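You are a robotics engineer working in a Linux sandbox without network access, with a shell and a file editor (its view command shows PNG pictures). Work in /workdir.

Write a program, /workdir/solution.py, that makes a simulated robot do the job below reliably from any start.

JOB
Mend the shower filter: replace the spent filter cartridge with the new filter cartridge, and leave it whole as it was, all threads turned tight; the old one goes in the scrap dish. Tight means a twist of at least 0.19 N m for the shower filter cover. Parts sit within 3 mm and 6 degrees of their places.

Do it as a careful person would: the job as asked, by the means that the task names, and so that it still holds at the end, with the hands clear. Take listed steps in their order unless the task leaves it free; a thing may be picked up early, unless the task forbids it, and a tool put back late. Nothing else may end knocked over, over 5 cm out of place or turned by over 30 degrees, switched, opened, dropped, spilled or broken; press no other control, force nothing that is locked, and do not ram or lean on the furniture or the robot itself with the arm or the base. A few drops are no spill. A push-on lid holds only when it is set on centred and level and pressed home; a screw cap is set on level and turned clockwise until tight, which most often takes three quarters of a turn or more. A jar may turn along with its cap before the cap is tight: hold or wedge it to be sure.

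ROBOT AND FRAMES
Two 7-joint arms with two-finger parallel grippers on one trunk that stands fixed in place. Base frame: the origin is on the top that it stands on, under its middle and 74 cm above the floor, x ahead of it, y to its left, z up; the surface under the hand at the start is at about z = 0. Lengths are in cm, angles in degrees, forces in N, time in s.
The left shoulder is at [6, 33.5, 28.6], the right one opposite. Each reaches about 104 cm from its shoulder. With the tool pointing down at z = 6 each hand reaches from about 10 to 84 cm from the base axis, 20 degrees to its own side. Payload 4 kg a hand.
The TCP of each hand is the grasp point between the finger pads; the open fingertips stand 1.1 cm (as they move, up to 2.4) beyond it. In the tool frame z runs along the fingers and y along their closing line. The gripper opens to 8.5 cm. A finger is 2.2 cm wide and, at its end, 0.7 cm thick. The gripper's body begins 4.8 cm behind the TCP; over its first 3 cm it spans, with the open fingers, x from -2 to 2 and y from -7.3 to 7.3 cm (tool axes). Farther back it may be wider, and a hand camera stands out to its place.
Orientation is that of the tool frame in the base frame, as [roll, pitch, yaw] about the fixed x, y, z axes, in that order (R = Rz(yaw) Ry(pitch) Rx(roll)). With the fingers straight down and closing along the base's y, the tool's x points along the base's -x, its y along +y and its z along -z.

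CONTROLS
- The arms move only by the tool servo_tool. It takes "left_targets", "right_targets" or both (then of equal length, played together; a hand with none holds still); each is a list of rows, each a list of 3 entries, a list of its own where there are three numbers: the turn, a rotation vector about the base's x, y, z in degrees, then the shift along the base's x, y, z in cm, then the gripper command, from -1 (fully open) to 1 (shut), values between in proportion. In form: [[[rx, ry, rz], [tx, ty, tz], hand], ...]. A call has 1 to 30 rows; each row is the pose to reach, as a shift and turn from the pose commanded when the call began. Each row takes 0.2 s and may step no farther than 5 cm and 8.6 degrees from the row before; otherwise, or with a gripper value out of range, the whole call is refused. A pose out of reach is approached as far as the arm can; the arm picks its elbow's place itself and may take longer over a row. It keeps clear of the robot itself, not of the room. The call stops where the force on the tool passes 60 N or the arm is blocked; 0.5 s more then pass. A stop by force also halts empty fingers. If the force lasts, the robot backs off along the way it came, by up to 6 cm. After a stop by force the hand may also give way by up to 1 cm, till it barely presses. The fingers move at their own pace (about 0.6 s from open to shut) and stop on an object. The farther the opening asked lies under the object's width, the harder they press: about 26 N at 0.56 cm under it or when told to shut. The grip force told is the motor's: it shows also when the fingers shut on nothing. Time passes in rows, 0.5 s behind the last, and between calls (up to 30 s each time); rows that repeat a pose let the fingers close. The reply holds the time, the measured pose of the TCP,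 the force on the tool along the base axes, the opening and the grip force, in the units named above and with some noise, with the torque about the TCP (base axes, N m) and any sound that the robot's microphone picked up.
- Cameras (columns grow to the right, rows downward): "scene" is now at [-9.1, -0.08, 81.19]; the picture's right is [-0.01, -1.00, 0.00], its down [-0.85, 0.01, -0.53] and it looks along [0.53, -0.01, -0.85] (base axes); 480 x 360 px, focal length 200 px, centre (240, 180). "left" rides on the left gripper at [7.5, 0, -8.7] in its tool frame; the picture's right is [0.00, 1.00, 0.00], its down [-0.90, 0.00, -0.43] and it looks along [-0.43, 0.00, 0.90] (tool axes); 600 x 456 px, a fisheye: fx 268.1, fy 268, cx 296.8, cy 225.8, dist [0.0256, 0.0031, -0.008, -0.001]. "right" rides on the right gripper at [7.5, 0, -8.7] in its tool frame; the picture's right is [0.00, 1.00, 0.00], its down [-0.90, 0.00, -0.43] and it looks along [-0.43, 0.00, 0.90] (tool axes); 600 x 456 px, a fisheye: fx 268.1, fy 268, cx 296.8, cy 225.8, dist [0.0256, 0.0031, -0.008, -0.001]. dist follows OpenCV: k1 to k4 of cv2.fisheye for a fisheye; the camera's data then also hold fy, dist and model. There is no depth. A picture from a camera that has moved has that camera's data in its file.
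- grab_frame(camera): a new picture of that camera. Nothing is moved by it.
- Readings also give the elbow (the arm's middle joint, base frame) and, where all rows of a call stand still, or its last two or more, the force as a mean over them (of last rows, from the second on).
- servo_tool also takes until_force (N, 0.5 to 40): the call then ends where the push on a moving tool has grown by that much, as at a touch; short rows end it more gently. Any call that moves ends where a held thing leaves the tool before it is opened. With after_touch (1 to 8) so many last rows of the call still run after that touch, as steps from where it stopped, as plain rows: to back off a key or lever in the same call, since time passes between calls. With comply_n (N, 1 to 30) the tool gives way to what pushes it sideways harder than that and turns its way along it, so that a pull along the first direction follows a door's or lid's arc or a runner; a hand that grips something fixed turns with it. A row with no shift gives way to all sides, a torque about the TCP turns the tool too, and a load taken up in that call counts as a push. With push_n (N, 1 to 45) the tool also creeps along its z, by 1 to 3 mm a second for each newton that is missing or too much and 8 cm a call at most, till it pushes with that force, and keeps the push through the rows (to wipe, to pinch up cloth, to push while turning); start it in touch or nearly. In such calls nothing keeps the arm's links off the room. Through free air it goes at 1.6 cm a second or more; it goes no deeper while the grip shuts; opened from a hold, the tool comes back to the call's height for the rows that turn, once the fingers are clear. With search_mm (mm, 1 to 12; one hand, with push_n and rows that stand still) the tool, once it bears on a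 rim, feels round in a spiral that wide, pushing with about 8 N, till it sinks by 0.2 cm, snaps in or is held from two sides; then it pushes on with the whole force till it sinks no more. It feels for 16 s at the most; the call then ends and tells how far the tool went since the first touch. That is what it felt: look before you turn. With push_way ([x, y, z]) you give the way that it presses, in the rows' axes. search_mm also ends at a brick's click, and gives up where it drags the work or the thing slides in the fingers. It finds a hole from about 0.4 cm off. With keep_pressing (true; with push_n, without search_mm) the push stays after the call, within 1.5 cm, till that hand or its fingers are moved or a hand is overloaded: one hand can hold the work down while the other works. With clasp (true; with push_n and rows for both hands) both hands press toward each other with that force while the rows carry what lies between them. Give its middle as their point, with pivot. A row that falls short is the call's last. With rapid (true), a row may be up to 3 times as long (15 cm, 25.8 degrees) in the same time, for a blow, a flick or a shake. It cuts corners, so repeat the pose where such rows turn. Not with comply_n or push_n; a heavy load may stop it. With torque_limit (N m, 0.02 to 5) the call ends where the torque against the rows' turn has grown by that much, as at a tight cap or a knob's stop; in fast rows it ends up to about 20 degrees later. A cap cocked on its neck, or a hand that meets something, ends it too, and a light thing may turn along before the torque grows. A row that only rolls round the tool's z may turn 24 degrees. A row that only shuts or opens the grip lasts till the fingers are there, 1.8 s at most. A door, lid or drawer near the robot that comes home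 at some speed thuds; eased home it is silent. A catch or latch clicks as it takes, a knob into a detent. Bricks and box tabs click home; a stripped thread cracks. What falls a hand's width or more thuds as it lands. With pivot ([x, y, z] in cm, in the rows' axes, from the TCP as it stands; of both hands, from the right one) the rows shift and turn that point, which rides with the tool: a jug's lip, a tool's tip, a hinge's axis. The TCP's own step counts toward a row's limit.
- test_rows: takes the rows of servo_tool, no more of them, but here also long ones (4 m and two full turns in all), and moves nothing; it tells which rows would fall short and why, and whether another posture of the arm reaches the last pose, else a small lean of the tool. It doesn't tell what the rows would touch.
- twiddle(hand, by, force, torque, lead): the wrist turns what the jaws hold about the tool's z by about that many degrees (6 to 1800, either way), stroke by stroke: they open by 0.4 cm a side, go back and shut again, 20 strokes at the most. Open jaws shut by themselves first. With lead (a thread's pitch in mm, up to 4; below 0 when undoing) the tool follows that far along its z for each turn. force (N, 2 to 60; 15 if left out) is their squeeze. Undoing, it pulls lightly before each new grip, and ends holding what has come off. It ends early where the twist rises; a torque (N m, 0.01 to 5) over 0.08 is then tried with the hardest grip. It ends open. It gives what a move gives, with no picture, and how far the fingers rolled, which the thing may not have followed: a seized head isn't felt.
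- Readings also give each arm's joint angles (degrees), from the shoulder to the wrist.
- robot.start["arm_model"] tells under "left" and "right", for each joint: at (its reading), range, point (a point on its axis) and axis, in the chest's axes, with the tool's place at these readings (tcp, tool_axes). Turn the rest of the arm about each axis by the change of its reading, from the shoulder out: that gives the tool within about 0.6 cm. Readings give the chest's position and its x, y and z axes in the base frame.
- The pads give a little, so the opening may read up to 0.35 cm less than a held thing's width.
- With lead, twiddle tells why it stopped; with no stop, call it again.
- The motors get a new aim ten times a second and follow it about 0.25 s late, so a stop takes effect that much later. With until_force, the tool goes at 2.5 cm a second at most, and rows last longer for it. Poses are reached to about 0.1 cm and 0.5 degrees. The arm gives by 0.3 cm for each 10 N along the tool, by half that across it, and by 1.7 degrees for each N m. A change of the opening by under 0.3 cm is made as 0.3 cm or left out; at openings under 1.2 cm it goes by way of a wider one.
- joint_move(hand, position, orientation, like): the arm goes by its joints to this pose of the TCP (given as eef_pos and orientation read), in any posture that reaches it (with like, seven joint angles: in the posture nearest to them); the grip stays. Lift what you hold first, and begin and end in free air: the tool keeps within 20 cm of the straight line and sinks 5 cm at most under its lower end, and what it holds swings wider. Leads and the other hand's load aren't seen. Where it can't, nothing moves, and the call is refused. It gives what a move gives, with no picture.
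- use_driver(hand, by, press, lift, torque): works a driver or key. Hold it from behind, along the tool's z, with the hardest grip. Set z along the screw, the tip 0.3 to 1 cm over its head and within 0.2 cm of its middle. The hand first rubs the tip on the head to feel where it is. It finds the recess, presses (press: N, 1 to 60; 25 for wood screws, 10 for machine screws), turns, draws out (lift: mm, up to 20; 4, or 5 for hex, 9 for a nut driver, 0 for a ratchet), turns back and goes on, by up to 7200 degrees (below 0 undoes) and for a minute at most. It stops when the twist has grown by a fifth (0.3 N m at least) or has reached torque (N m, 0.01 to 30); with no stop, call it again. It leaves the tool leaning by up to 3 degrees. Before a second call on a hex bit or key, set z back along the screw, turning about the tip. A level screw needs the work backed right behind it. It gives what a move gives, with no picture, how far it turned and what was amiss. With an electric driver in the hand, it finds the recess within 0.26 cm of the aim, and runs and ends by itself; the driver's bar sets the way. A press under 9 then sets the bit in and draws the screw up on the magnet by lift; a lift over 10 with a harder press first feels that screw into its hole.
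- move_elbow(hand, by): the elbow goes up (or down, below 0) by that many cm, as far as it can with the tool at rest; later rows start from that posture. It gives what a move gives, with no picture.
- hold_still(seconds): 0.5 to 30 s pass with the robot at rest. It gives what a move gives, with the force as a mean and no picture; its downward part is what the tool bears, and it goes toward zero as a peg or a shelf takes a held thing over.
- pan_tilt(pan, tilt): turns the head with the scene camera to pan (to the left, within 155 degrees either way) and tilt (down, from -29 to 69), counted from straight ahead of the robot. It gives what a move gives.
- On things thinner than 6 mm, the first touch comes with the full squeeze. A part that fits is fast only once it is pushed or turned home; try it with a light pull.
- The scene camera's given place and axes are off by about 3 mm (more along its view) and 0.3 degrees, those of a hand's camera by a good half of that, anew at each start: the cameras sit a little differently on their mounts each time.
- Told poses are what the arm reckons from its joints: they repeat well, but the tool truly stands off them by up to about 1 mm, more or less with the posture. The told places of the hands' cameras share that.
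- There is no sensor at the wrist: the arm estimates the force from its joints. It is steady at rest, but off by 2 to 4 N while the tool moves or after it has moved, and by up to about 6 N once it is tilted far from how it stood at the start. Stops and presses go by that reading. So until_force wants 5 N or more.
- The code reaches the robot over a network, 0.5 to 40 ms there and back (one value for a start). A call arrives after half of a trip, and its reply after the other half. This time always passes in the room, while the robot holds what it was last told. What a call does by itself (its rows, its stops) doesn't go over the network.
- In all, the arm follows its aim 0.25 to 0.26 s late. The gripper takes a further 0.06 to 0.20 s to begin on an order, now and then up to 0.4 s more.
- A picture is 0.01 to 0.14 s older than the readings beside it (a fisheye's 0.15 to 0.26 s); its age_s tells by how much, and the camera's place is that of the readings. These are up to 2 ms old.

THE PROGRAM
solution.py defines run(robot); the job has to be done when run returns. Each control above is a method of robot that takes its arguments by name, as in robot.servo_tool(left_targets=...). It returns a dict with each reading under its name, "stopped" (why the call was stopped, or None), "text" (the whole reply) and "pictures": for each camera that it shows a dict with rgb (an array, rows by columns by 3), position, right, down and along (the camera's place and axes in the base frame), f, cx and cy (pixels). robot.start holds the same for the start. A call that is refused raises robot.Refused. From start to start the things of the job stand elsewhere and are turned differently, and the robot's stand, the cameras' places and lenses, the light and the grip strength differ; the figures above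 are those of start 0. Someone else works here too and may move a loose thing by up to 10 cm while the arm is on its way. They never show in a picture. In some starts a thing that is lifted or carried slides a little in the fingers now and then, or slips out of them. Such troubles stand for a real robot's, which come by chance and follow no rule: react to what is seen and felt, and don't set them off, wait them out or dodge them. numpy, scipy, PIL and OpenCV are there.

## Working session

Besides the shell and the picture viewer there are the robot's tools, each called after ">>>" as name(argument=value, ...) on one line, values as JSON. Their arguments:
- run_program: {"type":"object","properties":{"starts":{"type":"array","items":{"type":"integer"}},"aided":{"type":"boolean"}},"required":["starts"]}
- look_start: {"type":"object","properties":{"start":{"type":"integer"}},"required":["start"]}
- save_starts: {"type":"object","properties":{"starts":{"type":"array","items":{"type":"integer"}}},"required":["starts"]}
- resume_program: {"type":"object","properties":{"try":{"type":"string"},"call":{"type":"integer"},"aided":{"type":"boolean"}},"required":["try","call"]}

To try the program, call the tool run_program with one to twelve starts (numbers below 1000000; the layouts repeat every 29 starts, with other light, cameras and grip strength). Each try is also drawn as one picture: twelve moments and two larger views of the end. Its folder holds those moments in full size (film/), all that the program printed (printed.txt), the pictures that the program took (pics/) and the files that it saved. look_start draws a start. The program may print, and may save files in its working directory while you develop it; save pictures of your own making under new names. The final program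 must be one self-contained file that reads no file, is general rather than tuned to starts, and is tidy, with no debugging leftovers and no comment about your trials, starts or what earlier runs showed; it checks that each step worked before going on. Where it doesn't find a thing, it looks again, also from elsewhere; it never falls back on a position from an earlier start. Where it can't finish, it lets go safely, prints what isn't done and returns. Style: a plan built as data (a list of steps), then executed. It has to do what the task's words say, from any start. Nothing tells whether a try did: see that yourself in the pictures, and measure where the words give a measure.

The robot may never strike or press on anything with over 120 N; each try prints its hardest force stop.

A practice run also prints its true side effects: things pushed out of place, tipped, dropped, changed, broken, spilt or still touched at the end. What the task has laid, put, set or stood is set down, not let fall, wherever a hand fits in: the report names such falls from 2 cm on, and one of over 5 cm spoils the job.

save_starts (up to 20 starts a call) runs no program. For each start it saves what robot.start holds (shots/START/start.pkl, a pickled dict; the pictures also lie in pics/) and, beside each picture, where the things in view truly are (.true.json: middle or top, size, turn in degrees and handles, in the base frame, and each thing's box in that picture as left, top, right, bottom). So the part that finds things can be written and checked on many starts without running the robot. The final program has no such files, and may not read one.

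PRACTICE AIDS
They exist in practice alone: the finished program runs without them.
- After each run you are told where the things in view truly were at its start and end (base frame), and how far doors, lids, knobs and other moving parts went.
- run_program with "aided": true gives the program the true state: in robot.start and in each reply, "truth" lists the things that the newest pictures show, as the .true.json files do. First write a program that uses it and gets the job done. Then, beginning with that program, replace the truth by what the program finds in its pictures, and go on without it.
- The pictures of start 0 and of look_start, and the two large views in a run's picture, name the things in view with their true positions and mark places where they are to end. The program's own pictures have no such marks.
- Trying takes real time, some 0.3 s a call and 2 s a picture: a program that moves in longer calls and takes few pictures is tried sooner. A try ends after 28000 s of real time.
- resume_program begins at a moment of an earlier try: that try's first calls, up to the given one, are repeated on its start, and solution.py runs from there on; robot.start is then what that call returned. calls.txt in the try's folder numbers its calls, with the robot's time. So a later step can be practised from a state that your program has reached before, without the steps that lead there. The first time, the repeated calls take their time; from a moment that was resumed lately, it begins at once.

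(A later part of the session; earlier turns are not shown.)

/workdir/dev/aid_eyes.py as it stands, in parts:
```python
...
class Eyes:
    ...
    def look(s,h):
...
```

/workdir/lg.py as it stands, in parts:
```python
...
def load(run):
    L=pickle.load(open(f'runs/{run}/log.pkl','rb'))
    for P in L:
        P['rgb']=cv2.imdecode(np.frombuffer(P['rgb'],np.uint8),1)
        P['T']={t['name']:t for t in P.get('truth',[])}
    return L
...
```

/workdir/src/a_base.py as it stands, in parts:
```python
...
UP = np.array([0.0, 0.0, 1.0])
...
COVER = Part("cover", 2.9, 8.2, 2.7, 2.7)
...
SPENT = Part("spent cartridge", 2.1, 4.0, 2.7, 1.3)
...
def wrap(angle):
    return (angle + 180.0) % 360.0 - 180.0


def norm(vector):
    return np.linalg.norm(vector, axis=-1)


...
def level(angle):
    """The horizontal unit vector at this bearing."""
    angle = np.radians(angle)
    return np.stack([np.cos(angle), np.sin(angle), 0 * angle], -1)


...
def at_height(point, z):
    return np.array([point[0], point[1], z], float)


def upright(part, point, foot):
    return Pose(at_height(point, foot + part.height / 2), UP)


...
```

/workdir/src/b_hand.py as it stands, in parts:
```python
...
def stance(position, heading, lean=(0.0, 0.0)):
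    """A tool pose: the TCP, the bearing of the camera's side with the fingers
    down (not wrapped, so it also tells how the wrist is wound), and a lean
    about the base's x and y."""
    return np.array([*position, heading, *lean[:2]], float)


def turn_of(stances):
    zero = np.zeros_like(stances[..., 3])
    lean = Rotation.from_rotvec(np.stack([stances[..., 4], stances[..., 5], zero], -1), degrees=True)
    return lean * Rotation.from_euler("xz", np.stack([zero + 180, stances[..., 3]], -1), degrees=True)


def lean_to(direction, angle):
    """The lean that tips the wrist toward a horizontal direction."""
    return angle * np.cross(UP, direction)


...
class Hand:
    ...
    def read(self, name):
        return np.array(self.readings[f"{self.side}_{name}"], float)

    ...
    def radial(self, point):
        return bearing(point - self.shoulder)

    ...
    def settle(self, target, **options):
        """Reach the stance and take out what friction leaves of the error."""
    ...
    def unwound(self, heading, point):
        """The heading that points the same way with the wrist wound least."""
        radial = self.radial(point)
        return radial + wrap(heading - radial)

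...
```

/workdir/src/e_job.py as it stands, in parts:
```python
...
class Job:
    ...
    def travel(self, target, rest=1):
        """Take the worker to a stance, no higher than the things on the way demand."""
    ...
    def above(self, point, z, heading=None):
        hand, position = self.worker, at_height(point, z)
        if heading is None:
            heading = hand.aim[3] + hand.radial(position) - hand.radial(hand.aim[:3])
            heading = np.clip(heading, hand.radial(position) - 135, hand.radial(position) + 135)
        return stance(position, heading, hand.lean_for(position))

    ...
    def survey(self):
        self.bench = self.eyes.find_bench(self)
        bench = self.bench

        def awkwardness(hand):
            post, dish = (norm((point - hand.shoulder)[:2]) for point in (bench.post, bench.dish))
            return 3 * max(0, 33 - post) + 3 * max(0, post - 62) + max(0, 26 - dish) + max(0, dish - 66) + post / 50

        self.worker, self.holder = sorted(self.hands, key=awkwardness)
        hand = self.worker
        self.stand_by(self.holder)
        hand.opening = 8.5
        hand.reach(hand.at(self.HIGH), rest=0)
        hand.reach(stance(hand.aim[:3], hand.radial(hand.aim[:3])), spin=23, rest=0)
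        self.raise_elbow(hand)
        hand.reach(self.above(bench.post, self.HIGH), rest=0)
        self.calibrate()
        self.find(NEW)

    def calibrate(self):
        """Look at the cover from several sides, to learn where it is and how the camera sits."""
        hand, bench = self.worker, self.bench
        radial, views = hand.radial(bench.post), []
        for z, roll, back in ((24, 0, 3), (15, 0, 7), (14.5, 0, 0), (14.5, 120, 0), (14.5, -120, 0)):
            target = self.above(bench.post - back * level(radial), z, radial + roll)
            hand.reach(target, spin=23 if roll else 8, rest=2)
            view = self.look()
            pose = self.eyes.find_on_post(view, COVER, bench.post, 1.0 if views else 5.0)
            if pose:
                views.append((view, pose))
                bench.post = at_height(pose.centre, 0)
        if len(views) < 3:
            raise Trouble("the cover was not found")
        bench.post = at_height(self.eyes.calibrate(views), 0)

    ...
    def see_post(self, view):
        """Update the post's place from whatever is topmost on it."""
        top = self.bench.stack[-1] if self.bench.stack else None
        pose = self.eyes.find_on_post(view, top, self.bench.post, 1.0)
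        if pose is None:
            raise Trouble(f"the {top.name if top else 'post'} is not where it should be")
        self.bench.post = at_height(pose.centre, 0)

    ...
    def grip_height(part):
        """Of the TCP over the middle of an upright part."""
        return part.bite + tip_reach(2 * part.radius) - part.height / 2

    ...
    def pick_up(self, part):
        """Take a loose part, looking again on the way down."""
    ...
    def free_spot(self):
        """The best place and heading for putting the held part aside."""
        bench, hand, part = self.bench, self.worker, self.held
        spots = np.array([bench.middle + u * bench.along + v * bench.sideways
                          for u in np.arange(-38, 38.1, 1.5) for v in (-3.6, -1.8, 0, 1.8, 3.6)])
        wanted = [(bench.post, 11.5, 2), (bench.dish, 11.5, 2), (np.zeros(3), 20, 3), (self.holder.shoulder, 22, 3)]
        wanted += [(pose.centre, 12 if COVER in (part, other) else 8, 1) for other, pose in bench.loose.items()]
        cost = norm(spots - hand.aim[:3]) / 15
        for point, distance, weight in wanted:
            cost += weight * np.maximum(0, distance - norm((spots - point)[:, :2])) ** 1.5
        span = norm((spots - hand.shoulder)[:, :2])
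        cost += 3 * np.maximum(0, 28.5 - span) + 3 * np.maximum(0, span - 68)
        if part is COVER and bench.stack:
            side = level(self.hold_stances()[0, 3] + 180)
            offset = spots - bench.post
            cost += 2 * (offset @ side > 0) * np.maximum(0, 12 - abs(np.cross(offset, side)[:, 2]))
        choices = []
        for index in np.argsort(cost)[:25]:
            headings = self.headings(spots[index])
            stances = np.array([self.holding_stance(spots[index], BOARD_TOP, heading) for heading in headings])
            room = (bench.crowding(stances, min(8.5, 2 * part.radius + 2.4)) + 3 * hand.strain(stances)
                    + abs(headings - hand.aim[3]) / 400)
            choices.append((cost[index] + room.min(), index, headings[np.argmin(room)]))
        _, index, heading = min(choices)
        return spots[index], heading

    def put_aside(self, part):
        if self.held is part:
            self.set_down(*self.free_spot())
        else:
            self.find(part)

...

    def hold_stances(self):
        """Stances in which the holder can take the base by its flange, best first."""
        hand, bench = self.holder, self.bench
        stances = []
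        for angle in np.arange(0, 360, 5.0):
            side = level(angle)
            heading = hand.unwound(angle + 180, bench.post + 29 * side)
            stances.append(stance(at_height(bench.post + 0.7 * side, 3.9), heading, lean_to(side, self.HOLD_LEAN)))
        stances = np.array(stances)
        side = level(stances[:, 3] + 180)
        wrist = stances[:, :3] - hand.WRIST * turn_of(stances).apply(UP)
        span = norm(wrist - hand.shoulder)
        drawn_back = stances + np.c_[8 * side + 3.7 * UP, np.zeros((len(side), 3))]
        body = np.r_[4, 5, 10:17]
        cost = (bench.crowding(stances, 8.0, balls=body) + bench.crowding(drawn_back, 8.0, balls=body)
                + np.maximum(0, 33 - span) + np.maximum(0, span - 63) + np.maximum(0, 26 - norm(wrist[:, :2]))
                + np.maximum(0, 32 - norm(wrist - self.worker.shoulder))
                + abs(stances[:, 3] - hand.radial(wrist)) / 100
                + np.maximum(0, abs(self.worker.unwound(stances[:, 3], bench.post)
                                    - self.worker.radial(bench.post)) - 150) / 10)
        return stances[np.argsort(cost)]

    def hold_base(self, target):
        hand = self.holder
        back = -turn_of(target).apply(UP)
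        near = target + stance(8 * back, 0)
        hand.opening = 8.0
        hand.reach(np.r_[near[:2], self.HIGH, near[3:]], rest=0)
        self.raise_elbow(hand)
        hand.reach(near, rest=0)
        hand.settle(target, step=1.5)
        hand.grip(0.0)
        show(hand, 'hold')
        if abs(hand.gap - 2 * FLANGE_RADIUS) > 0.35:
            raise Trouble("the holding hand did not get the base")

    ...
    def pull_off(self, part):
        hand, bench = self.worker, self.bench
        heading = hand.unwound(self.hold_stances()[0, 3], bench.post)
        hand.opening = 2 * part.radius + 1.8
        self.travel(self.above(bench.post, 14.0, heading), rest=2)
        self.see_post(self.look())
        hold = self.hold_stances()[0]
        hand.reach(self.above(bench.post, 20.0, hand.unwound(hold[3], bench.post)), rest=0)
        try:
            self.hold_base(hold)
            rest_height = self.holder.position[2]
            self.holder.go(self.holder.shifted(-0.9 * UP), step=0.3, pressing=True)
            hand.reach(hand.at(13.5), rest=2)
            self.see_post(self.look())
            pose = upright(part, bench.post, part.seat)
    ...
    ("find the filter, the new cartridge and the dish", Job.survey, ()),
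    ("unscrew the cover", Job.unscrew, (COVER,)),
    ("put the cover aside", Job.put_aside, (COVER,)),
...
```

```bash
cd /workdir && cat dev/aid_eyes.py dev/aid_run.py dev/fake.py lg.py mont.py
```

```text
import pickle, sys
np.set_printoptions(suppress=True, precision=2)
NAMES={COVER:'shower filter cover',SEAL:'filter seal',SCREEN:'steel sediment screen',SPENT:'spent filter cartridge',NEW:'new filter cartridge'}
LOG=[]; T={}; JOB=[]
def show(h,tag):
    print('  ',tag,'t',h.readings['time'],'p',h.position,'h %.0f'%h.aim[3],'F',h.read('ft_force'),'T',h.read('ft_torque'),'gap',h.gap,h.read('gripper_force'),'J',h.read('joint angles').round(),(h.readings['stopped'] or '')[:90],[l for l in h.readings['text'].split('\n') if not l.startswith(('left','right','chest','head','time','stopped'))] or '')
class Eyes:
    def __init__(s,robot):
        s.robot=robot; T.update({t['name']:t for t in robot.start['truth']})
    def look(s,h):
        rep=s.robot.grab_frame(camera=h.side); j=JOB[0]
        P=dict(rep['pictures'][h.side]); P['rgb']=cv2.imencode('.png',P['rgb'])[1].tobytes()
        tag=sys._getframe(2).f_code.co_name
        P.update(side=h.side,tag=tag,step=j.step,truth=rep['truth'],tcp=h.position,rpy=h.read('orientation'),gap=h.gap,time=h.readings['time'],held=j.held.name if j.held else None,stack=[p.name for p in j.bench.stack])
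        LOG.append(P)
        for t in rep['truth']:
            o=T.get(t['name'])
            if o and 'centre' in t and norm(np.subtract(t['centre'],o['centre']))>0.45 and t['name'] not in (NAMES.get(j.held),NAMES.get(j.last)): print('   MOVED',t['name'],o['centre'],t['centre'],t['tilt'],'t',P['time'])
            T[t['name']]=t
        if j.held:
            j.last=j.held; t=T[NAMES[j.held]]; c=h.turn.inv().apply(np.array(t['centre'])-h.position)
            if norm(c-j.in_hand.centre)>0.22: print('   SLID',j.held.name,tag,j.in_hand.centre,c,t['tilt'],'t',P['time'])
        s.h=h; return P
    def find_bench(s,job):
        g=lambda n:at_height(T[n]['centre'],0)
        return Bench(g('shower filter work board'),T['shower filter work board']['yaw'],g('shower filter base'),g('scrap dish'))
    def find_on_post(s,view,part,near,reach):
        t=T[NAMES[part] if part else 'shower filter base']
        if part and (norm((t['centre']-near)[:2])>reach or abs(t['centre'][2]-part.seat-part.height/2)>0.4 or 5<t['tilt']<175): print('   not on post',t); return None
        return Pose(np.array(T['shower filter base']['centre']),UP)
    def calibrate(s,views): return views[0][1].centre
    def find_loose(s,view,part,bench,near,reach):
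        t=T[NAMES[part]]; c=np.array(t['centre'])
        if norm((c-near)[:2])>reach: return None
        a=np.radians(t['tilt'])
        if 25<t['tilt']<170: print('   LYING',t); raise RuntimeError('lying')
        return Pose(c,UP*abs(np.cos(a))-bench.sideways*np.sin(a))
    def find_held(s,view,part,before):
        t=T[NAMES[part]]; c=s.h.turn.inv().apply(np.array(t['centre'])-s.h.position)
        return Pose(c*[1,0,1],before.axis)
    def find_dish(s,view,bench): return at_height(T['scrap dish']['centre'],0)


def run(robot):
    job=Job(robot); JOB.append(job); job.last=None
    try:
        for text,action,args in PLAN:
            for k in range(3):
                job.step=text; print('==',text,job.worker.readings['time'])
                try: action(job,*args); break
                except Trouble as e:
                    print('TROUBLE',e); show(job.worker,'w'); show(job.holder,'h')
                    if not isinstance(e,Dropped): raise
                    job.worker.opening=6; job.worker.go(job.worker.at(18),rest=8); job.look(); print('   DROP',T[NAMES[args[0]]])
                    if action in (Job.pull_off,Job.unscrew) and args[0] not in job.bench.stack: break
        print('FINAL',[(t['name'][:3]+t['name'][-4:],t['centre'],t['tilt']) for t in T.values() if 'tilt' in t])
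    finally:
        pickle.dump(LOG,open('log.pkl','wb'))
"""kinematics-free stand-in robot, to catch coding errors and look at the chosen spots"""
import sys,pickle,json,glob,numpy as np
from scipy.spatial.transform import Rotation as Rot
sys.path.insert(0,'/workdir')
import solution as S
def bench(s):
    T={}
    for f in glob.glob(f'/workdir/shots/{s}/pics/*.true.json'):
        for t in json.load(open(f))['things']: T[t['name']]=t
    d=pickle.load(open(f'/workdir/shots/{s}/start.pkl','rb')); d['truth']=list(T.values())
    class R: start=d
    j=S.Job(R()); g=lambda n:S.at_height(T[n]['centre'],0)
    j.bench=b=S.Bench(g('shower filter work board'),T['shower filter work board']['yaw'],g('shower filter base'),g('scrap dish'))
    b.loose[S.NEW]=S.Pose(np.array(T['new filter cartridge']['centre']),S.UP)
    side={135:1,45:0,90:1,-90:1,0:0}[round(b.direction)]
    j.worker,j.holder=j.hands[side],j.hands[1-side]
    return j
if __name__=='__main__':
  import time
  for s in range(29):
    j=bench(s); b=j.bench; uv=lambda p:(np.array([b.along,b.sideways])@(p-b.post)).round(1)
    out=[s,b.direction,'new',uv(b.loose[S.NEW].centre)]; t0=time.time()
    for p in (S.COVER,S.SEAL,S.SCREEN):
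        j.worker.aim=S.stance(b.post+12*S.UP,j.worker.radial(b.post))
        b.stack.remove(p); j.held=p; j.in_hand=S.Pose(np.array([0,0,j.grip_height(p)]),-S.UP)
        q,h=j.free_spot(); st=j.holding_stance(q,0.9,h)
        out+=[p.name[:6],uv(q),round(S.wrap(h-b.direction)),b.crowding(st[None],min(8.5,2*p.radius+2.4))[0]]
        b.loose[p]=S.upright(p,q,0.9)
    H=j.hold_stances()[0]; out+=['hold',round(S.wrap(H[3]+180)),b.crowding(H[None],8,balls=np.r_[4,5,10:17])[0]]
    g=j.best(j.grasps(S.NEW,b.loose[S.NEW]),6.6,S.NEW); out+=['newgrasp',b.crowding(g[None],6.6,S.NEW)[0],round(time.time()-t0,1)]
    print(*out)
import pickle,cv2,numpy as np
def load(run):
    L=pickle.load(open(f'runs/{run}/log.pkl','rb'))
    for P in L:
        P['rgb']=cv2.imdecode(np.frombuffer(P['rgb'],np.uint8),1)
        P['T']={t['name']:t for t in P.get('truth',[])}
    return L
def bgr(P): return P['rgb'][...,::-1].copy()
import sys,cv2,numpy as np
def mont(files,cols,out,scale=1.0,labels=None):
    ims=[cv2.imread(f) if isinstance(f,str) else f for f in files]
    ims=[cv2.resize(i,None,fx=scale,fy=scale,interpolation=cv2.INTER_AREA if scale<1 else cv2.INTER_CUBIC) for i in ims]
    h=max(i.shape[0] for i in ims);w=max(i.shape[1] for i in ims)
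    rows=(len(ims)+cols-1)//cols
    M=np.zeros((rows*h,cols*w,3),np.uint8)
    for k,i in enumerate(ims):
        if i.ndim==2: i=cv2.cvtColor(i,cv2.COLOR_GRAY2BGR)
        i=i.copy()
        cv2.putText(i,str(labels[k]) if labels else str(k),(4,14),0,0.5,(0,255,255),1)
        M[k//cols*h:k//cols*h+i.shape[0],k%cols*w:k%cols*w+i.shape[1]]=i
    cv2.imwrite(out,M)
if __name__=='__main__':
    mont(sys.argv[4:],int(sys.argv[2]),sys.argv[1],float(sys.argv[3]))
```

View /workdir/start0/pics/000_scene.png

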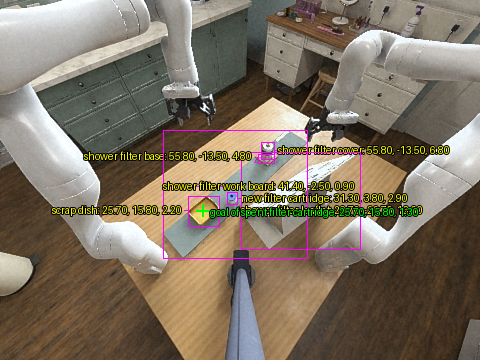

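```bash
cd /workdir && cat dev/a6.py | head -150; ls runs; ls runs/015_start0
```

```text
def run(robot):
    print(robot.start['text'])
    rep=robot.grab_frame(camera='right'); print('    ',[(t['centre'],t['tilt']) for t in rep['truth'] if 'new' in t['name'] or 'base' in t['name']])
003_start6
004_start5
005_start5
006_start5
007_start5
008_start5
009_start5
010_start0
010_start6
011_start0
011_start6
012_start6
013_start0
013_start10
013_start22
013_start3
014_start0
015_start0
015_start10
015_start22
015_start3
015_start5
016_start0
017_start0
018_start0
019_start0
020_start0
021_start0
022_start0
023_start0
calls.txt
film
film.png
log.pkl
pics
printed.txt
solution.py
```

```bash
cd /workdir && time python dev/fake.py
```

```text
0 135.0 new [29.6  5.1] cover [-12.5   0.6] -120 0.0 seal [10.  6.] -120 0.0 sedime [14.5 -1.2] -120 0.0 hold 135 0.0 newgrasp 0.0 0.3
1 135.0 new [21.2  0.3] cover [-12.5   0.6] -120 0.0 seal [10.  6.] -120 0.0 sedime [13.  -1.2] -135 0.4 hold 135 0.0 newgrasp 0.0 0.3
2 45.0 new [17.6 -6.6] cover [10.  6.] -105 0.0 seal [22.   0.6] -105 0.0 sedime [28.  6.] -105 0.0 hold -35 0.0 newgrasp 0.0 0.3
3 45.0 new [16.5 -4.3] cover [10.  6.] -105 0.0 seal [-11.    4.2] -90 0.0 sedime [22.   2.4] -135 0.0 hold -25 0.0 newgrasp 0.0 0.3
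4 45.0 new [27.4  3.3] cover [10.  6.] -105 0.0 seal [-11.    4.2] -90 0.0 sedime [20.5 -1.2] -150 0.0 hold -25 0.0 newgrasp 0.0 0.3
5 90.0 new [15.9  4.7] cover [-11.    4.2] -60 0.0 seal [22.  -1.2] -60 0.0 sedime [11.5 -1.2] -150 0.0 hold 70 0.0 newgrasp 0.0 0.3
6 -90.0 new [18.2  1. ] cover [-9.5  6. ] -90 0.0 seal [10.  6.] 135 0.4 sedime [26.5  0.6] 165 0.0 hold -75 3.4 newgrasp 0.0 0.3
7 135.0 new [31.1 -3. ] cover [-12.5   0.6] -120 0.0 seal [10.  6.] -120 0.0 sedime [14.5 -1.2] -120 0.0 hold 135 0.0 newgrasp 0.0 0.3
8 90.0 new [21.3 -4.5] cover [-11.    4.2] -60 0.0 seal [11.5 -1.2] -60 0.0 sedime [16.  6.] -75 0.0 hold 105 0.0 newgrasp 0.0 0.3
9 135.0 new [31.4 -6.6] cover [-12.5   0.6] -120 0.0 seal [10.  6.] -120 0.0 sedime [14.5 -1.2] -120 0.0 hold 135 0.0 newgrasp 0.0 0.3
10 -90.0 new [22.1  3. ] cover [-6.5  6. ] -75 0.0 seal [11.5  0.6] 165 0.0 sedime [29.5 -1.2] 165 0.0 hold -85 0.0 newgrasp 0.0 0.3
11 135.0 new [26.7  3.7] cover [-12.5   0.6] -120 0.0 seal [10.  6.] -120 0.0 sedime [14.5 -1.2] -120 0.0 hold 135 0.0 newgrasp 0.0 0.3
12 135.0 new [19.2 -0.9] cover [-12.5   0.6] -120 0.0 seal [10.  6.] -120 0.0 sedime [23.5  6. ] -105 0.0 hold 110 0.0 newgrasp 0.0 0.3
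13 45.0 new [12.8  1.8] cover [25.   0.6] -105 0.0 seal [53.5  6. ] -120 0.0 sedime [55.  -1.2] -45 0.0 hold -35 0.0 newgrasp 0.0 0.3
14 0.0 new [8.7 2.1] cover [-11.    4.2] -60 0.0 seal [16.  -1.2] -45 0.0 sedime [20.5  6. ] -75 0.0 hold -75 0.0 newgrasp 0.0 0.3
15 -90.0 new [ 7.6 -0.9] cover [19.   4.2] 150 0.0 seal [29.5 -1.2] 165 0.0 sedime [31.  6.] 135 1.4 hold 80 0.0 newgrasp 0.4 0.3
16 -90.0 new [12.1 -6.7] cover [-6.5  6. ] -75 0.0 seal [11.5  4.2] 150 0.0 sedime [19.   0.6] -180 0.0 hold -85 0.0 newgrasp 0.0 0.3
17 90.0 new [26.4 -3.2] cover [-11.    4.2] -75 0.0 seal [10.  6.] -90 0.0 sedime [14.5 -1.2] -75 0.0 hold 105 0.0 newgrasp 0.0 0.3
18 135.0 new [8.9 3.7] cover [-12.5   0.6] -120 0.0 seal [16.  -1.2] -60 0.0 sedime [20.5  6. ] -105 0.0 hold 80 0.4 newgrasp 0.0 0.3
19 -90.0 new [17.5  2. ] cover [29.5  0.6] 165 0.0 seal [10.  6.] 135 0.4 sedime [11.5 -1.2] -135 0.4 hold 80 0.0 newgrasp 0.0 0.3
20 90.0 new [8.4 0.1] cover [-11.    4.2] -75 0.0 seal [14.5  6. ] -105 0.0 sedime [19.  -1.2] -60 0.0 hold 105 15.4 newgrasp 0.0 0.3
21 135.0 new [15.2  0.8] cover [-12.5   0.6] -120 0.0 seal [22.  6.] -120 0.0 sedime [26.5 -1.2] -120 0.0 hold 85 0.0 newgrasp 0.0 0.3
22 0.0 new [10.9 -4. ] cover [17.5  6. ] -75 0.0 seal [28.   0.6] -75 0.0 sedime [-11.    2.4] -45 0.0 hold -85 1.4 newgrasp 0.0 0.3
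23 0.0 new [11.   3.3] cover [22.  -1.2] -75 0.0 seal [-11.    2.4] -60 0.0 sedime [31.  6.] -75 0.4 hold -55 0.4 newgrasp 0.0 0.3
24 135.0 new [11.9 -4.1] cover [-12.5   0.6] -120 0.0 seal [10.  6.] -120 0.0 sedime [19.   0.6] -120 0.0 hold 150 7.4 newgrasp 0.0 0.3
25 0.0 new [16.7  3.9] cover [29.5  2.4] -75 0.0 seal [11.5 -1.2] -135 0.0 sedime [-11.    2.4] -45 0.0 hold -35 0.0 newgrasp 0.0 0.3
26 45.0 new [19.5 -3.3] cover [10.  6.] -105 0.0 seal [-11.    4.2] -90 0.0 sedime [23.5  4.2] -105 0.0 hold -25 0.0 newgrasp 0.0 0.3
27 -90.0 new [27.4 -3.2] cover [-6.5  6. ] -75 0.0 seal [11.5  0.6] 165 0.0 sedime [20.5  2.4] 165 0.0 hold -85 0.0 newgrasp 0.0 0.3
28 0.0 new [31.6  2. ] cover [13.  6.] -75 0.0 seal [23.5 -1.2] -15 0.0 sedime [-11.    2.4] -45 0.0 hold -35 0.4 newgrasp 0.0 0.3
real	0m10.214s
user	0m10.111s
sys	0m0.160s
```

```bash
cd /workdir && python - <<'E'
import re
s=open('src/e_job.py').read()
a=s.index('    def hold_stances(self):'); b=s.index('    def hold_base(self, target):')
s=s[:a]+'''    def hold_stance(self):
        """The stance in which the holder best takes the base by its flange, and how crowded it is."""
        hand, bench = self.holder, self.bench
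        own = np.sign(hand.shoulder[1])
        angles = own * np.arange(45, 136, 5.0)
        stances = np.array([stance(at_height(bench.post + 0.7 * level(angle), 3.9),
                                   hand.unwound(angle + 180, bench.post + 29 * level(angle)),
                                   lean_to(level(angle), self.HOLD_LEAN)) for angle in angles])
        back = -turn_of(stances).apply(UP)
        wrist = stances[:, :3] + hand.WRIST * back
        span = norm(wrist - hand.shoulder)
        body = np.r_[4, 5, 10:17]
        crowding = sum(bench.crowding(stances + np.c_[far * back, 0 * back], 8.0, balls=body) for far in (0, 6))
        cost = (np.minimum(crowding, 6) + np.maximum(0, 29 - span) + np.maximum(0, span - 63)
                + np.maximum(0, 26 - norm(wrist[:, :2])) + abs(angles - own * 80) / 40
                + np.maximum(0, abs(stances[:, 3] - hand.radial(wrist)) - 165) / 10)
        return stances[np.argmin(cost)], crowding[np.argmin(cost)]

    def make_room(self):
        """Move a loose part that stands where the holder has to be."""
        bench = self.bench
        hold, crowding = self.hold_stance()
        if crowding > 3:
            middle = bench.post - 8 * level(hold[3])
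            part = min(bench.loose, key=lambda part: norm((bench.loose[part].centre - middle)[:2]) - part.height)
            self.pick_up(part)
            self.put_aside(part)

'''+s[b:]
s=s.replace('''        if part is COVER and bench.stack:
            side = level(self.hold_stances()[0, 3] + 180)
            offset = spots - bench.post
            cost += 2 * (offset @ side > 0) * np.maximum(0, 12 - abs(np.cross(offset, side)[:, 2]))
''','''        if SPENT in bench.stack and part.height > 2:
            side = level(self.hold_stance()[0][3] + 180)
            along = np.clip((spots - bench.post) @ side, 0, 2.4 * part.height)
            cost += 3 * np.maximum(0, 12 - norm((spots - bench.post - along[:, None] * side)[:, :2]))
''')
s=s.replace("heading = hand.unwound(self.hold_stances()[0, 3], bench.post)","heading = hand.unwound(self.hold_stance()[0][3], bench.post)")
s=s.replace("hold = self.hold_stances()[0]","hold, _ = self.hold_stance()")
s=s.replace('''    ("unscrew the cover"''','''    ("make room for the holding hand", Job.make_room, ()),
    ("unscrew the cover"''')
s=s.replace('''        hand.opening = 8.5
        hand.settle(stance(pose.centre + self.grip_height(part) * UP, hand.aim[3]), step=1.5)
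''','''        hand.opening = 8.5
        self.travel(self.above(bench.post, 14.5), rest=2)
        self.see_post(self.look())
        pose = upright(part, bench.post, part.seat)
        hand.settle(stance(pose.centre + self.grip_height(part) * UP, hand.aim[3]), step=1.5)
''').replace('''        hand, bench = self.worker, self.bench
        pose = upright(part, bench.post, part.seat)
        hand.opening = 8.5
''','''        hand, bench = self.worker, self.bench
        hand.opening = 8.5
''')
open('src/e_job.py','w').write(s)
f=open('dev/fake.py').read()
f=f.replace("""    for p in (S.COVER,S.SEAL,S.SCREEN):
""","""    H,c=j.hold_stance(); out+=['h0',round(S.wrap(H[3]+180)),c]
    for p in ([S.NEW] if c>3 else [])+[S.COVER,S.SEAL,S.SCREEN]:
""").replace("b.stack.remove(p);","b.stack.remove(p) if p in b.stack else b.loose.pop(p);").replace("H=j.hold_stances()[0]; out+=['hold',round(S.wrap(H[3]+180)),b.crowding(H[None],8,balls=np.r_[4,5,10:17])[0]]","H,c=j.hold_stance(); out+=['hold',round(S.wrap(H[3]+180)),c]")
open('dev/fake.py','w').write(f)
E
cat > build.sh <<'E'
#!/bin/bash
cd /workdir
if [ "$1" = aid ]; then cat src/a_base.py src/b_hand.py dev/aid_eyes.py src/d_room.py src/e_job.py dev/aid_run.py > solution.py; fi
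E
chmod +x build.sh; ./build.sh aid; python dev/fake.py
```

```text
0 135.0 new [29.6  5.1] h0 80 0.4 cover [-12.5   0.6] -120 0.0 seal [10.  6.] -120 0.0 sedime [14.5 -1.2] -120 0.0 hold 80 0.0 newgrasp 0.0 0.3
1 135.0 new [21.2  0.3] h0 80 0.4 cover [-12.5   0.6] -120 0.0 seal [10.  6.] -120 0.0 sedime [13.  -1.2] -135 0.4 hold 80 0.0 newgrasp 0.0 0.3
2 45.0 new [17.6 -6.6] h0 -75 0.4 cover [11.5  4.2] -105 0.0 seal [23.5 -1.2] -120 0.0 sedime [26.5  6. ] -105 0.0 hold -75 0.0 newgrasp 0.0 0.3
3 45.0 new [16.5 -4.3] h0 -80 0.4 cover [-11.   6.] -105 0.0 seal [10.  6.] -105 0.0 sedime [19.   4.2] -105 0.0 hold -80 0.0 newgrasp 0.0 0.3
4 45.0 new [27.4  3.3] h0 -80 0.4 cover [11.5  4.2] -105 0.0 seal [-11.    4.2] -90 0.0 sedime [22.  -1.2] -135 0.4 hold -80 0.0 newgrasp 0.0 0.3
5 90.0 new [15.9  4.7] h0 75 0.4 cover [-12.5   0.6] -60 0.0 seal [22.  -1.2] -60 0.0 sedime [11.5 -1.2] -150 0.0 hold 70 0.0 newgrasp 0.0 0.3
6 -90.0 new [18.2  1. ] h0 70 0.8 cover [29.5  4.2] 150 0.0 seal [10.  6.] 135 0.4 sedime [11.5 -1.2] 165 0.4 hold 70 0.8 newgrasp 0.0 0.3
7 135.0 new [31.1 -3. ] h0 80 0.4 cover [-12.5   0.6] -120 0.0 seal [10.  6.] -120 0.0 sedime [14.5 -1.2] -120 0.0 hold 80 0.0 newgrasp 0.0 0.3
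8 90.0 new [21.3 -4.5] h0 80 0.4 cover [-12.5   0.6] -60 0.0 seal [11.5 -1.2] -60 0.0 sedime [16.  6.] -75 0.0 hold 80 0.0 newgrasp 0.0 0.3
9 135.0 new [31.4 -6.6] h0 80 0.4 cover [-12.5   0.6] -120 0.0 seal [10.  6.] -120 0.0 sedime [14.5 -1.2] -120 0.0 hold 80 0.0 newgrasp 0.0 0.3
10 -90.0 new [22.1  3. ] h0 80 0.4 cover [10.  6.] -120 0.0 seal [29.5 -1.2] 165 0.0 sedime [29.5  6. ] -120 0.4 hold 80 0.0 newgrasp 0.0 0.3
11 135.0 new [26.7  3.7] h0 80 0.4 cover [-12.5   0.6] -120 0.0 seal [10.  6.] -120 0.0 sedime [14.5 -1.2] -120 0.0 hold 80 0.0 newgrasp 0.0 0.3
12 135.0 new [19.2 -0.9] h0 80 0.4 cover [-12.5   0.6] -120 0.0 seal [10.  6.] -120 0.0 sedime [23.5  6. ] -105 0.0 hold 80 0.0 newgrasp 0.0 0.3
13 45.0 new [12.8  1.8] h0 -75 0.4 cover [25.   0.6] -105 0.0 seal [53.5  6. ] -120 0.0 sedime [55.  -1.2] -45 0.0 hold -75 0.0 newgrasp 0.0 0.3
14 0.0 new [8.7 2.1] h0 -80 0.4 cover [-12.5   0.6] -60 0.0 seal [16.  -1.2] -45 0.0 sedime [20.5  6. ] -75 0.0 hold -80 0.0 newgrasp 0.0 0.3
15 -90.0 new [ 7.6 -0.9] h0 80 0.4 cover [19.   4.2] 150 0.0 seal [29.5 -1.2] 165 0.0 sedime [31.  6.] 135 1.4 hold 80 0.0 newgrasp 0.4 0.3
16 -90.0 new [12.1 -6.7] h0 80 0.4 cover [11.5  6. ] -120 0.0 seal [22.  -1.2] 165 0.0 sedime [29.5  2.4] 165 0.0 hold 80 0.0 newgrasp 0.0 0.3
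17 90.0 new [26.4 -3.2] h0 80 0.4 cover [-12.5   0.6] -75 0.0 seal [10.  6.] -90 0.0 sedime [14.5 -1.2] -75 0.0 hold 80 0.0 newgrasp 0.0 0.3
18 135.0 new [8.9 3.7] h0 80 0.4 cover [-12.5   0.6] -120 0.0 seal [16.  -1.2] -60 0.0 sedime [20.5  6. ] -105 0.0 hold 80 0.4 newgrasp 0.0 0.3
19 -90.0 new [17.5  2. ] h0 80 0.4 cover [29.5  0.6] 165 0.0 seal [10.  6.] 135 0.4 sedime [11.5 -1.2] -135 0.4 hold 80 0.0 newgrasp 0.0 0.3
20 90.0 new [8.4 0.1] h0 80 15.4 new ca [-11.   6.] -75 0.0 cover [-20.   -1.2] -75 0.0 seal [10.  6.] -90 0.0 sedime [14.5 -1.2] -75 0.0 hold 80 0.0 newgrasp 0.0 0.4
21 135.0 new [15.2  0.8] h0 80 0.4 cover [-12.5   0.6] -120 0.0 seal [22.  6.] -120 0.0 sedime [26.5 -1.2] -120 0.0 hold 80 0.0 newgrasp 0.0 0.3
22 0.0 new [10.9 -4. ] h0 -85 1.4 cover [17.5  6. ] -75 0.0 seal [28.   0.6] -75 0.0 sedime [-11.    2.4] -45 0.0 hold -85 1.4 newgrasp 0.0 0.3
23 0.0 new [11.   3.3] h0 -80 0.4 cover [22.  -1.2] -75 0.0 seal [-11.    2.4] -60 0.0 sedime [31.  6.] -75 0.4 hold -80 0.0 newgrasp 0.0 0.3
24 135.0 new [11.9 -4.1] h0 80 15.4 new ca [-12.5   0.6] -120 0.0 cover [11.5  6. ] -120 0.0 seal [-18.5   6. ] -60 0.0 sedime [22.  -1.2] -105 0.0 hold 80 0.0 newgrasp 0.0 0.4
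25 0.0 new [16.7  3.9] h0 -80 0.4 cover [29.5  2.4] -75 0.0 seal [11.5 -1.2] -135 0.0 sedime [-11.    2.4] -45 0.0 hold -80 0.0 newgrasp 0.0 0.3
26 45.0 new [19.5 -3.3] h0 -80 0.4 cover [-11.   6.] -105 0.0 seal [10.  6.] -105 0.0 sedime [19.  6.] -105 0.0 hold -80 0.0 newgrasp 0.0 0.3
27 -90.0 new [27.4 -3.2] h0 80 0.4 cover [11.5  4.2] 150 0.0 seal [23.5  4.2] 150 0.0 sedime [31.  6.] 135 1.4 hold 80 0.0 newgrasp 0.0 0.3
28 0.0 new [31.6  2. ] h0 -80 0.4 cover [11.5  6. ] -75 0.0 seal [22.  -1.2] -105 0.0 sedime [-11.    2.4] -45 0.0 hold -80 0.0 newgrasp 0.0 0.3
```

>>> run_program(starts=[5,6,22], aided=true)

```text
start 5: the program crashed; ended at 98 s after 53 calls; force stops 0; side effects: none; picture: runs/024_start5/film.png
truly, at the start (base frame, cm): new filter cartridge middle [35.2, -3.1, 2.9], turned 161.0 degrees; shower filter cover middle [39.9, -19.0, 6.8], turned 90.0 degrees; scrap top [39.3, 23.0, 1.3], turned 90.0 degrees; scrap dish middle [39.3, 23.0, 2.2], turned 90.0 degrees; shower filter work board middle [37.5, -1.0, 0.9], turned 90.0 degrees; shower filter leaflet middle [16.0, 3.9, 13.3], turned 91.0 degrees; shower filter base middle [39.9, -19.0, 4.8], turned 90.0 degrees
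truly, at the end (base frame, cm): new filter cartridge middle [35.2, -3.1, 2.9], turned 161.0 degrees; steel sediment screen middle [39.9, -19.0, 7.2], turned 91.0 degrees; filter seal middle [39.9, -19.0, 8.1], turned 91.0 degrees; shower filter cover middle [41.2, -31.4, 5.0], turned 119.0 degrees; spent filter cartridge middle [39.9, -19.0, 4.7], turned 91.0 degrees; scrap top [39.3, 23.0, 1.3], turned 90.0 degrees; shower filter base middle [39.9, -19.0, 4.8], turned 91.0 degrees; shower filter work board middle [37.5, -1.0, 0.9], turned 90.0 degrees; scrap dish middle [39.3, 23.0, 2.2], turned 90.0 degrees; shower filter leaflet middle [16.0, 3.9, 13.3], turned 91.0 degrees
== find the filter, the new cartridge and the dish 0.0
== make room for the holding hand 26.4
== unscrew the cover 26.4
== put the cover aside 75.1
== pull the seal off 82.4
TROUBLE the left hand did not get where it was sent
   w t 97.8 p [ 39.84 -18.94  19.97] h -110 F [-1.5 -1.4 -1.3] T [ 0.47 -0.1  -0.31] gap 4.79 0.0 J [  14.   16.  -11.  110.    3.   55. -136.]  
   h t 97.8 p [33.76 31.14 27.86] h -269 F [ 0.4 -0.7 -1.2] T [-0.09  0.05 -0.01] gap 8.05 0.0 J [ -44.  103. -176.  126.   54.  116.  176.]  
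Traceback (most recent call last):
  File "solution.py", line 759, in pull_off
    self.hold_base(hold)
    ~~~~~~~~~~~~~~^^^^^^
  File "solution.py", line 724, in hold_base
    hand.reach(np.r_[near[:2], self.HIGH, near[3:]], rest=0)
    ~~~~~~~~~~^^^^^^^^^^^^^^^^^^^^^^^^^^^^^^^^^^^^^^^^^^^^^^
  File "solution.py", line 209, in reach
    raise Trouble(f"the {self.side} hand did not get where it was sent")
<run_path>.Trouble: the left hand did not get where it was sent

During handling of the above exception, another exception occurred:

Traceback (most recent call last):
  File "solution.py", line 864, in run
    try: action(job,*args); break
         ~~~~~~^^^^^^^^^^^
  File "solution.py", line 780, in pull_off
    self.release_base(hold)
    ~~~~~~~~~~~~~~~~~^^^^^^
  File "solution.py", line 737, in release_base
    hand.reach(target + stance(-8 * turn_of(target).apply(UP), 0), rest=0)
    ~~~~~~~~~~^^^^^^^^^^^^^^^^^^^^^^^^^^^^^^^^^^^^^^^^^^^^^^^^^^^^^^^^^^^^
  File "solution.py", line 209, in reach
    raise Trouble(f"the {self.side} hand did not get where it was sent")
<run_path>.Trouble: the left hand did not get where it was sent

start 6: the program crashed; ended at 11 s after 5 calls; force stops 0; side effects: none; picture: runs/024_start6/film.png
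truly, at the start (base frame, cm): new filter cartridge middle [21.1, 0.8, 2.9], turned -18.0 degrees; shower filter cover middle [20.1, 19.0, 6.8], turned -90.0 degrees; scrap top [20.7, -23.0, 1.3], turned -90.0 degrees; shower filter leaflet middle [48.2, -5.9, 13.3], turned -90.0 degrees; shower filter work board middle [22.5, 1.0, 0.9], turned -90.0 degrees; shower filter base middle [20.1, 19.0, 4.8], turned -90.0 degrees; scrap dish middle [20.7, -23.0, 2.2], turned -90.0 degrees
truly, at the end (base frame, cm): new filter cartridge middle [21.1, 0.8, 2.9], turned -18.0 degrees; shower filter cover middle [20.1, 19.0, 6.8], turned -90.0 degrees; scrap top [20.7, -23.0, 1.3], turned -90.0 degrees; shower filter base middle [20.1, 19.0, 4.8], turned -90.0 degrees; shower filter work board middle [22.5, 1.0, 0.9], turned -90.0 degrees; shower filter leaflet middle [48.2, -5.9, 13.3], turned -90.0 degrees
== find the filter, the new cartridge and the dish 0.0
TROUBLE the right hand did not get where it was sent
   w t 10.6 p [23.   15.76 36.07] h 71 F [1.  0.2 0.4] T [ 0.11 -0.02 -0.23] gap 8.51 0.1 J [ 83.  29.  24.  59. -12.  94.   8.]  
   h t 10.6 p [29.96 58.03 37.99] h -89 F [ 2.4 -0.5 -0.2] T [ 0.14  0.28 -0.14] gap 8.51 0.1 J [  15.   39.  115.   90.  -36.  105. -175.]  
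Traceback (most recent call last):
  File "solution.py", line 864, in run
    try: action(job,*args); break
         ~~~~~~^^^^^^^^^^^
  File "solution.py", line 463, in survey
    hand.reach(self.above(bench.post, self.HIGH), rest=0)
    ~~~~~~~~~~^^^^^^^^^^^^^^^^^^^^^^^^^^^^^^^^^^^^^^^^^^^
  File "solution.py", line 209, in reach
    raise Trouble(f"the {self.side} hand did not get where it was sent")
<run_path>.Trouble: the right hand did not get where it was sent

start 22: the program crashed; ended at 6 s after 3 calls; force stops 0; side effects: none; picture: runs/024_start22/film.png
truly, at the start (base frame, cm): new filter cartridge middle [36.9, -18.9, 2.9], turned 124.0 degrees; shower filter cover middle [26.0, -14.9, 6.8], turned 0.0 degrees; scrap top [68.0, -14.3, 1.3], turned 0.0 degrees; shower filter leaflet middle [37.7, 9.0, 13.3], turned -4.0 degrees; shower filter work board middle [44.0, -12.5, 0.9], turned 0.0 degrees; scrap dish middle [68.0, -14.3, 2.2], turned 0.0 degrees; shower filter base middle [26.0, -14.9, 4.8], turned 0.0 degrees
truly, at the end (base frame, cm): new filter cartridge middle [36.9, -18.9, 2.9], turned 124.0 degrees; shower filter cover middle [26.0, -14.9, 6.8], turned 0.0 degrees; scrap top [68.0, -14.3, 1.3], turned 0.0 degrees; shower filter leaflet middle [37.7, 9.0, 13.3], turned -4.0 degrees; shower filter work board middle [44.0, -12.5, 0.9], turned 0.0 degrees; scrap dish middle [68.0, -14.3, 2.2], turned 0.0 degrees
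== find the filter, the new cartridge and the dish 0.0
TROUBLE the left hand did not get where it was sent
   w t 6.1 p [54.07  3.76 35.88] h 124 F [-0.5 -0.5 -1.2] T [ 0.12 -0.03 -0.05] gap 8.52 0.1 J [ 10.  58. -98.  44.  71. 118. 176.]  
   h t 6.1 p [ 30.05 -58.07  38.01] h -180 F [ 3.7 -0.3 -1.3] T [0.03 0.56 0.16] gap 8.52 0.1 J [ -12.    4.   38.   89.   -3.   87. -130.]  
Traceback (most recent call last):
  File "solution.py", line 864, in run
    try: action(job,*args); break
         ~~~~~~^^^^^^^^^^^
  File "solution.py", line 461, in survey
    hand.reach(stance(hand.aim[:3], hand.radial(hand.aim[:3])), spin=23, rest=0)
    ~~~~~~~~~~^^^^^^^^^^^^^^^^^^^^^^^^^^^^^^^^^^^^^^^^^^^^^^^^^^^^^^^^^^^^^^^^^^
  File "solution.py", line 209, in reach
    raise Trouble(f"the {self.side} hand did not get where it was sent")
<run_path>.Trouble: the left hand did not get where it was sent
```

```bash
cd /workdir && cat dev/hand0.py; python - <<'E'
import pickle,numpy as np
np.set_printoptions(suppress=True,precision=2)
for s in (0,5,6,22):
    d=pickle.load(open(f'shots/{s}/start.pkl','rb'))
    print(s,d['chest position'],d['chest axes'])
    for side in ('left','right'):
        print(side,d[side+'_eef_pos'],d[side+'_orientation'],d[side+'_joint angles'],d[side+'_elbow'])
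        if s==0:
            m=d['arm_model'][side]
            for k in m: print(k,np.array(m[k]))
E
head -30 runs/024_start5/calls.txt | cut -c1-200
```

```text
import numpy as np, cv2, pickle, json
from scipy.spatial.transform import Rotation as Rot
np.set_printoptions(suppress=True)
UP=np.array([0,0,1.0])
def wrap(a): return (a+180.0)%360.0-180.0
def tool_turn(heading,lean=(0,0,0)):
    return Rot.from_rotvec(lean,degrees=True)*Rot.from_euler('xz',[180,heading],degrees=True)
def tip_reach(gap):
    return 1.1+5.715*(np.sqrt(1-(gap/11.43-0.103)**2)-0.768)
class Hand:
    def __init__(s,robot,side):
        s.robot,s.side=robot,side
        m=robot.start['arm_model'][side]
        s.shoulder=np.array(robot.start['chest position'])+np.array(m['point'][1])
        s.sign=np.sign(m['axis'][6][2])
        s.reply=robot.start
        s.opening=8.5
        s.heading=s.radial(s.read('eef_pos'))+s.sign*s.read('joint angles')[6]
        s.sync()
    def read(s,k): return np.array(s.reply[s.side+'_'+k],float)
    def radial(s,p): return np.degrees(np.arctan2(p[1]-s.shoulder[1],p[0]-s.shoulder[0]))
    def turn_now(s): return Rot.from_euler('xyz',s.read('orientation'),degrees=True)
    def sync(s):
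        s.pos=s.read('eef_pos'); R=s.turn_now()
        z=-R.apply(UP); ax=np.cross(UP,z); n=np.linalg.norm(ax)
        s.lean=ax/max(n,1e-9)*np.degrees(np.arctan2(n,z[2]))
        x=(Rot.from_rotvec(-s.lean,degrees=True)*R).apply([1,0,0])
        s.heading+=wrap(np.degrees(np.arctan2(x[1],x[0]))-s.heading)
    def show(s,tag=''):
        print(tag,'t',s.reply['time'],'p',s.read('eef_pos'),'h %.0f'%s.heading,s.read('orientation'),'F',s.read('ft_force'),'T',s.read('ft_torque'),'gap',s.read('finger_gap'),s.read('gripper_force'),'J',s.read('joint angles').round(),(s.reply['stopped'] or '')[:90], [l for l in s.reply['text'].split('\n') if not l.startswith(('left','right','chest','head','time','stopped'))] or '')
    def move(s,pos=None,heading=None,lean=None,opening=None,step=4.0,spin=8.0,hold=1,**opt):
        a=np.r_[s.pos,s.heading,s.lean]
        b=np.r_[s.pos if pos is None else pos,s.heading if heading is None else heading,s.lean if lean is None else lean]
        if opening is not None: s.opening=opening
        d=b-a
        n=max(1,int(np.ceil(max(np.linalg.norm(d[:3])/step,(abs(d[3])+np.linalg.norm(d[4:]))/spin))))
        return s.play([a+d*k/n for k in range(1,n+1)]+[b]*hold,**opt)
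    def play(s,poses,**opt):
        grip=float(np.clip(1-s.opening/4.25,-1,1))
        while poses:
            part,poses=poses[:30],poses[30:]
            R0=tool_turn(s.heading,s.lean).inv()
            rows=[[(tool_turn(q[3],q[4:])*R0).as_rotvec(degrees=True).tolist(),(q[:3]-s.pos).tolist(),grip] for q in part]
            s.reply=s.robot.servo_tool(**{s.side+'_targets':rows},**opt)
            q=part[-1]; s.pos,s.heading,s.lean=q[:3].copy(),q[3],q[4:].copy()
            if s.reply['stopped'] or np.linalg.norm(s.read('eef_pos')-s.pos)>0.8:
                s.heading=s.radial(s.read('eef_pos'))+s.sign*s.read('joint angles')[6]
                s.sync(); return False
        return True
    def lean_for(s,p):
        off=np.array(p[:2])-s.shoulder[:2]; r=np.linalg.norm(off); u=off/r
        for a in sorted(np.arange(-30,31,1.0),key=abs):
            d=np.hypot(r+31*np.sin(np.radians(a)),p[2]+31*np.cos(np.radians(a))-s.shoulder[2])
            if 27.5<d<70.5: return a*np.array([-u[1],u[0],0])
        return np.zeros(3)
0 [-0.0, 0.0, 28.56] [[1.0, -0.0002, 0.0], [0.0002, 1.0, 0.0], [0.0, 0.0, 1.0]]
left [43.44, 15.13, 35.74] [-180.0, 0.0, 180.0] [-4.2, 18.5, -42.1, 80.0, 12.3, 86.2, 142.8] [18.91, 34.61, 68.6]
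at [ -4.21  18.48 -42.11  79.96  12.31  86.23 142.79]
range [[-175.  175.]
 [-126.  126.]
 [-175.  175.]
 [   2.  145.]
 [-175.  175.]
 [-117.  117.]
 [-175.  175.]]
point [[  6.    33.   -12.83]
 [  5.96  33.54   0.  ]
 [ 12.56  34.66  19.96]
 [ 18.85  34.65  40.05]
 [ 35.04  21.57  38.8 ]
 [ 43.44  15.16  38.1 ]
 [ 43.43  15.15  21.36]]
axis [[ 0.    0.   -1.  ]
 [-0.07  1.    0.  ]
 [ 0.32  0.02  0.95]
 [ 0.58  0.79 -0.21]
 [ 0.79 -0.6  -0.07]
 [ 0.6   0.8   0.  ]
 [-0.    0.   -1.  ]]
slides [False False False False False False False]
tcp [43.42 15.15  7.15]
tool_axes [[-1.  0.  0.]
 [ 0.  1.  0.]
 [-0.  0. -1.]]
right [44.6, -31.09, 25.72] [-179.9, 0.1, 179.9] [-47.9, 39.5, -85.8, 98.9, 40.2, 80.5, 135.3] [22.8, -53.19, 61.53]
at [-47.88  39.49 -85.81  98.89  40.17  80.46 135.3 ]
range [[-175.  175.]
 [-126.  126.]
 [-175.  175.]
 [   2.  145.]
 [-175.  175.]
 [-117.  117.]
 [-175.  175.]]
point [[  6.   -33.   -12.83]
 [  5.6  -33.36   0.  ]
 [ 14.1  -43.71  16.24]
 [ 22.78 -53.24  32.88]
 [ 37.13 -38.41  29.84]
 [ 44.55 -31.07  28.09]
 [ 44.58 -31.08  11.34]]
axis [[ 0.    0.    1.  ]
 [ 0.74  0.67  0.  ]
 [-0.43  0.47 -0.77]
 [-0.46  0.62  0.63]
 [-0.7  -0.69  0.17]
 [-0.7   0.71 -0.  ]
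 [-0.    0.    1.  ]]
slides [False False False False False False False]
tcp [ 44.61 -31.1   -2.86]
tool_axes [[-1.  0. -0.]
 [ 0.  1. -0.]
 [ 0. -0. -1.]]
5 [-0.0, -0.0, 28.59] [[1.0, 0.0, 0.0], [0.0, 1.0, 0.0], [0.0, 0.0, 1.0]]
left [44.75, 10.39, 25.65] [-180.0, 0.0, 180.0] [9.7, 24.6, -30.1, 88.4, 12.8, 70.5, 138.1] [23.1, 30.72, 67.01]
right [52.73, -39.63, 25.67] [179.9, 0.2, 179.8] [26.0, 31.5, 56.0, 86.0, -26.6, 76.5, -147.9] [26.5, -23.91, 64.2]
6 [-0.02, 0.0, 28.58] [[1.0, -0.0004, 0.0], [0.0004, 1.0, 0.0], [0.0, 0.0, 1.0]]
left [40.3, 45.4, 27.94] [-179.9, -0.1, 179.9] [31.4, 15.3, 65.3, 102.6, -14.6, 71.6, -142.1] [16.39, 27.72, 69.0]
right [37.62, -0.54, 29.22] [-180.0, 0.0, 179.8] [46.0, 20.7, 0.6, 83.6, -0.2, 75.8, 134.4] [16.7, -22.7, 67.91]
22 [0.01, 0.0, 28.58] [[1.0, 0.0, 0.0], [0.0, 1.0, 0.0], [0.0, 0.0, 1.0]]
left [54.22, 3.77, 28.82] [-180.0, 0.0, 180.0] [21.1, 38.4, -22.0, 57.6, 13.5, 86.2, 140.5] [30.41, 24.2, 61.68]
right [51.0, -58.86, 25.58] [-180.0, 0.0, -179.9] [-11.3, 32.7, 32.8, 75.2, -17.5, 77.0, -136.1] [28.49, -38.21, 63.79]
1 5.7 s servo_tool
2 6.8 s servo_tool
3 9.8 s servo_tool
4 11.2 s move_elbow
5 13.3 s servo_tool
6 15.0 s servo_tool
7 15.0 s grab_frame
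8 16.6 s servo_tool
9 16.6 s grab_frame
10 17.9 s servo_tool
11 17.9 s grab_frame
12 20.4 s servo_tool
13 20.4 s grab_frame
14 24.3 s servo_tool
15 24.3 s grab_frame
16 26.4 s servo_tool
17 26.4 s grab_frame
18 28.6 s servo_tool
19 28.6 s grab_frame
20 30.3 s servo_tool
21 31.2 s servo_tool
22 32.9 s servo_tool
23 37.6 s servo_tool
24 39.3 s servo_tool
25 43.4 s servo_tool
26 45.0 s servo_tool
27 49.1 s servo_tool
28 50.2 s servo_tool
29 54.3 s servo_tool
30 55.9 s servo_tool
```

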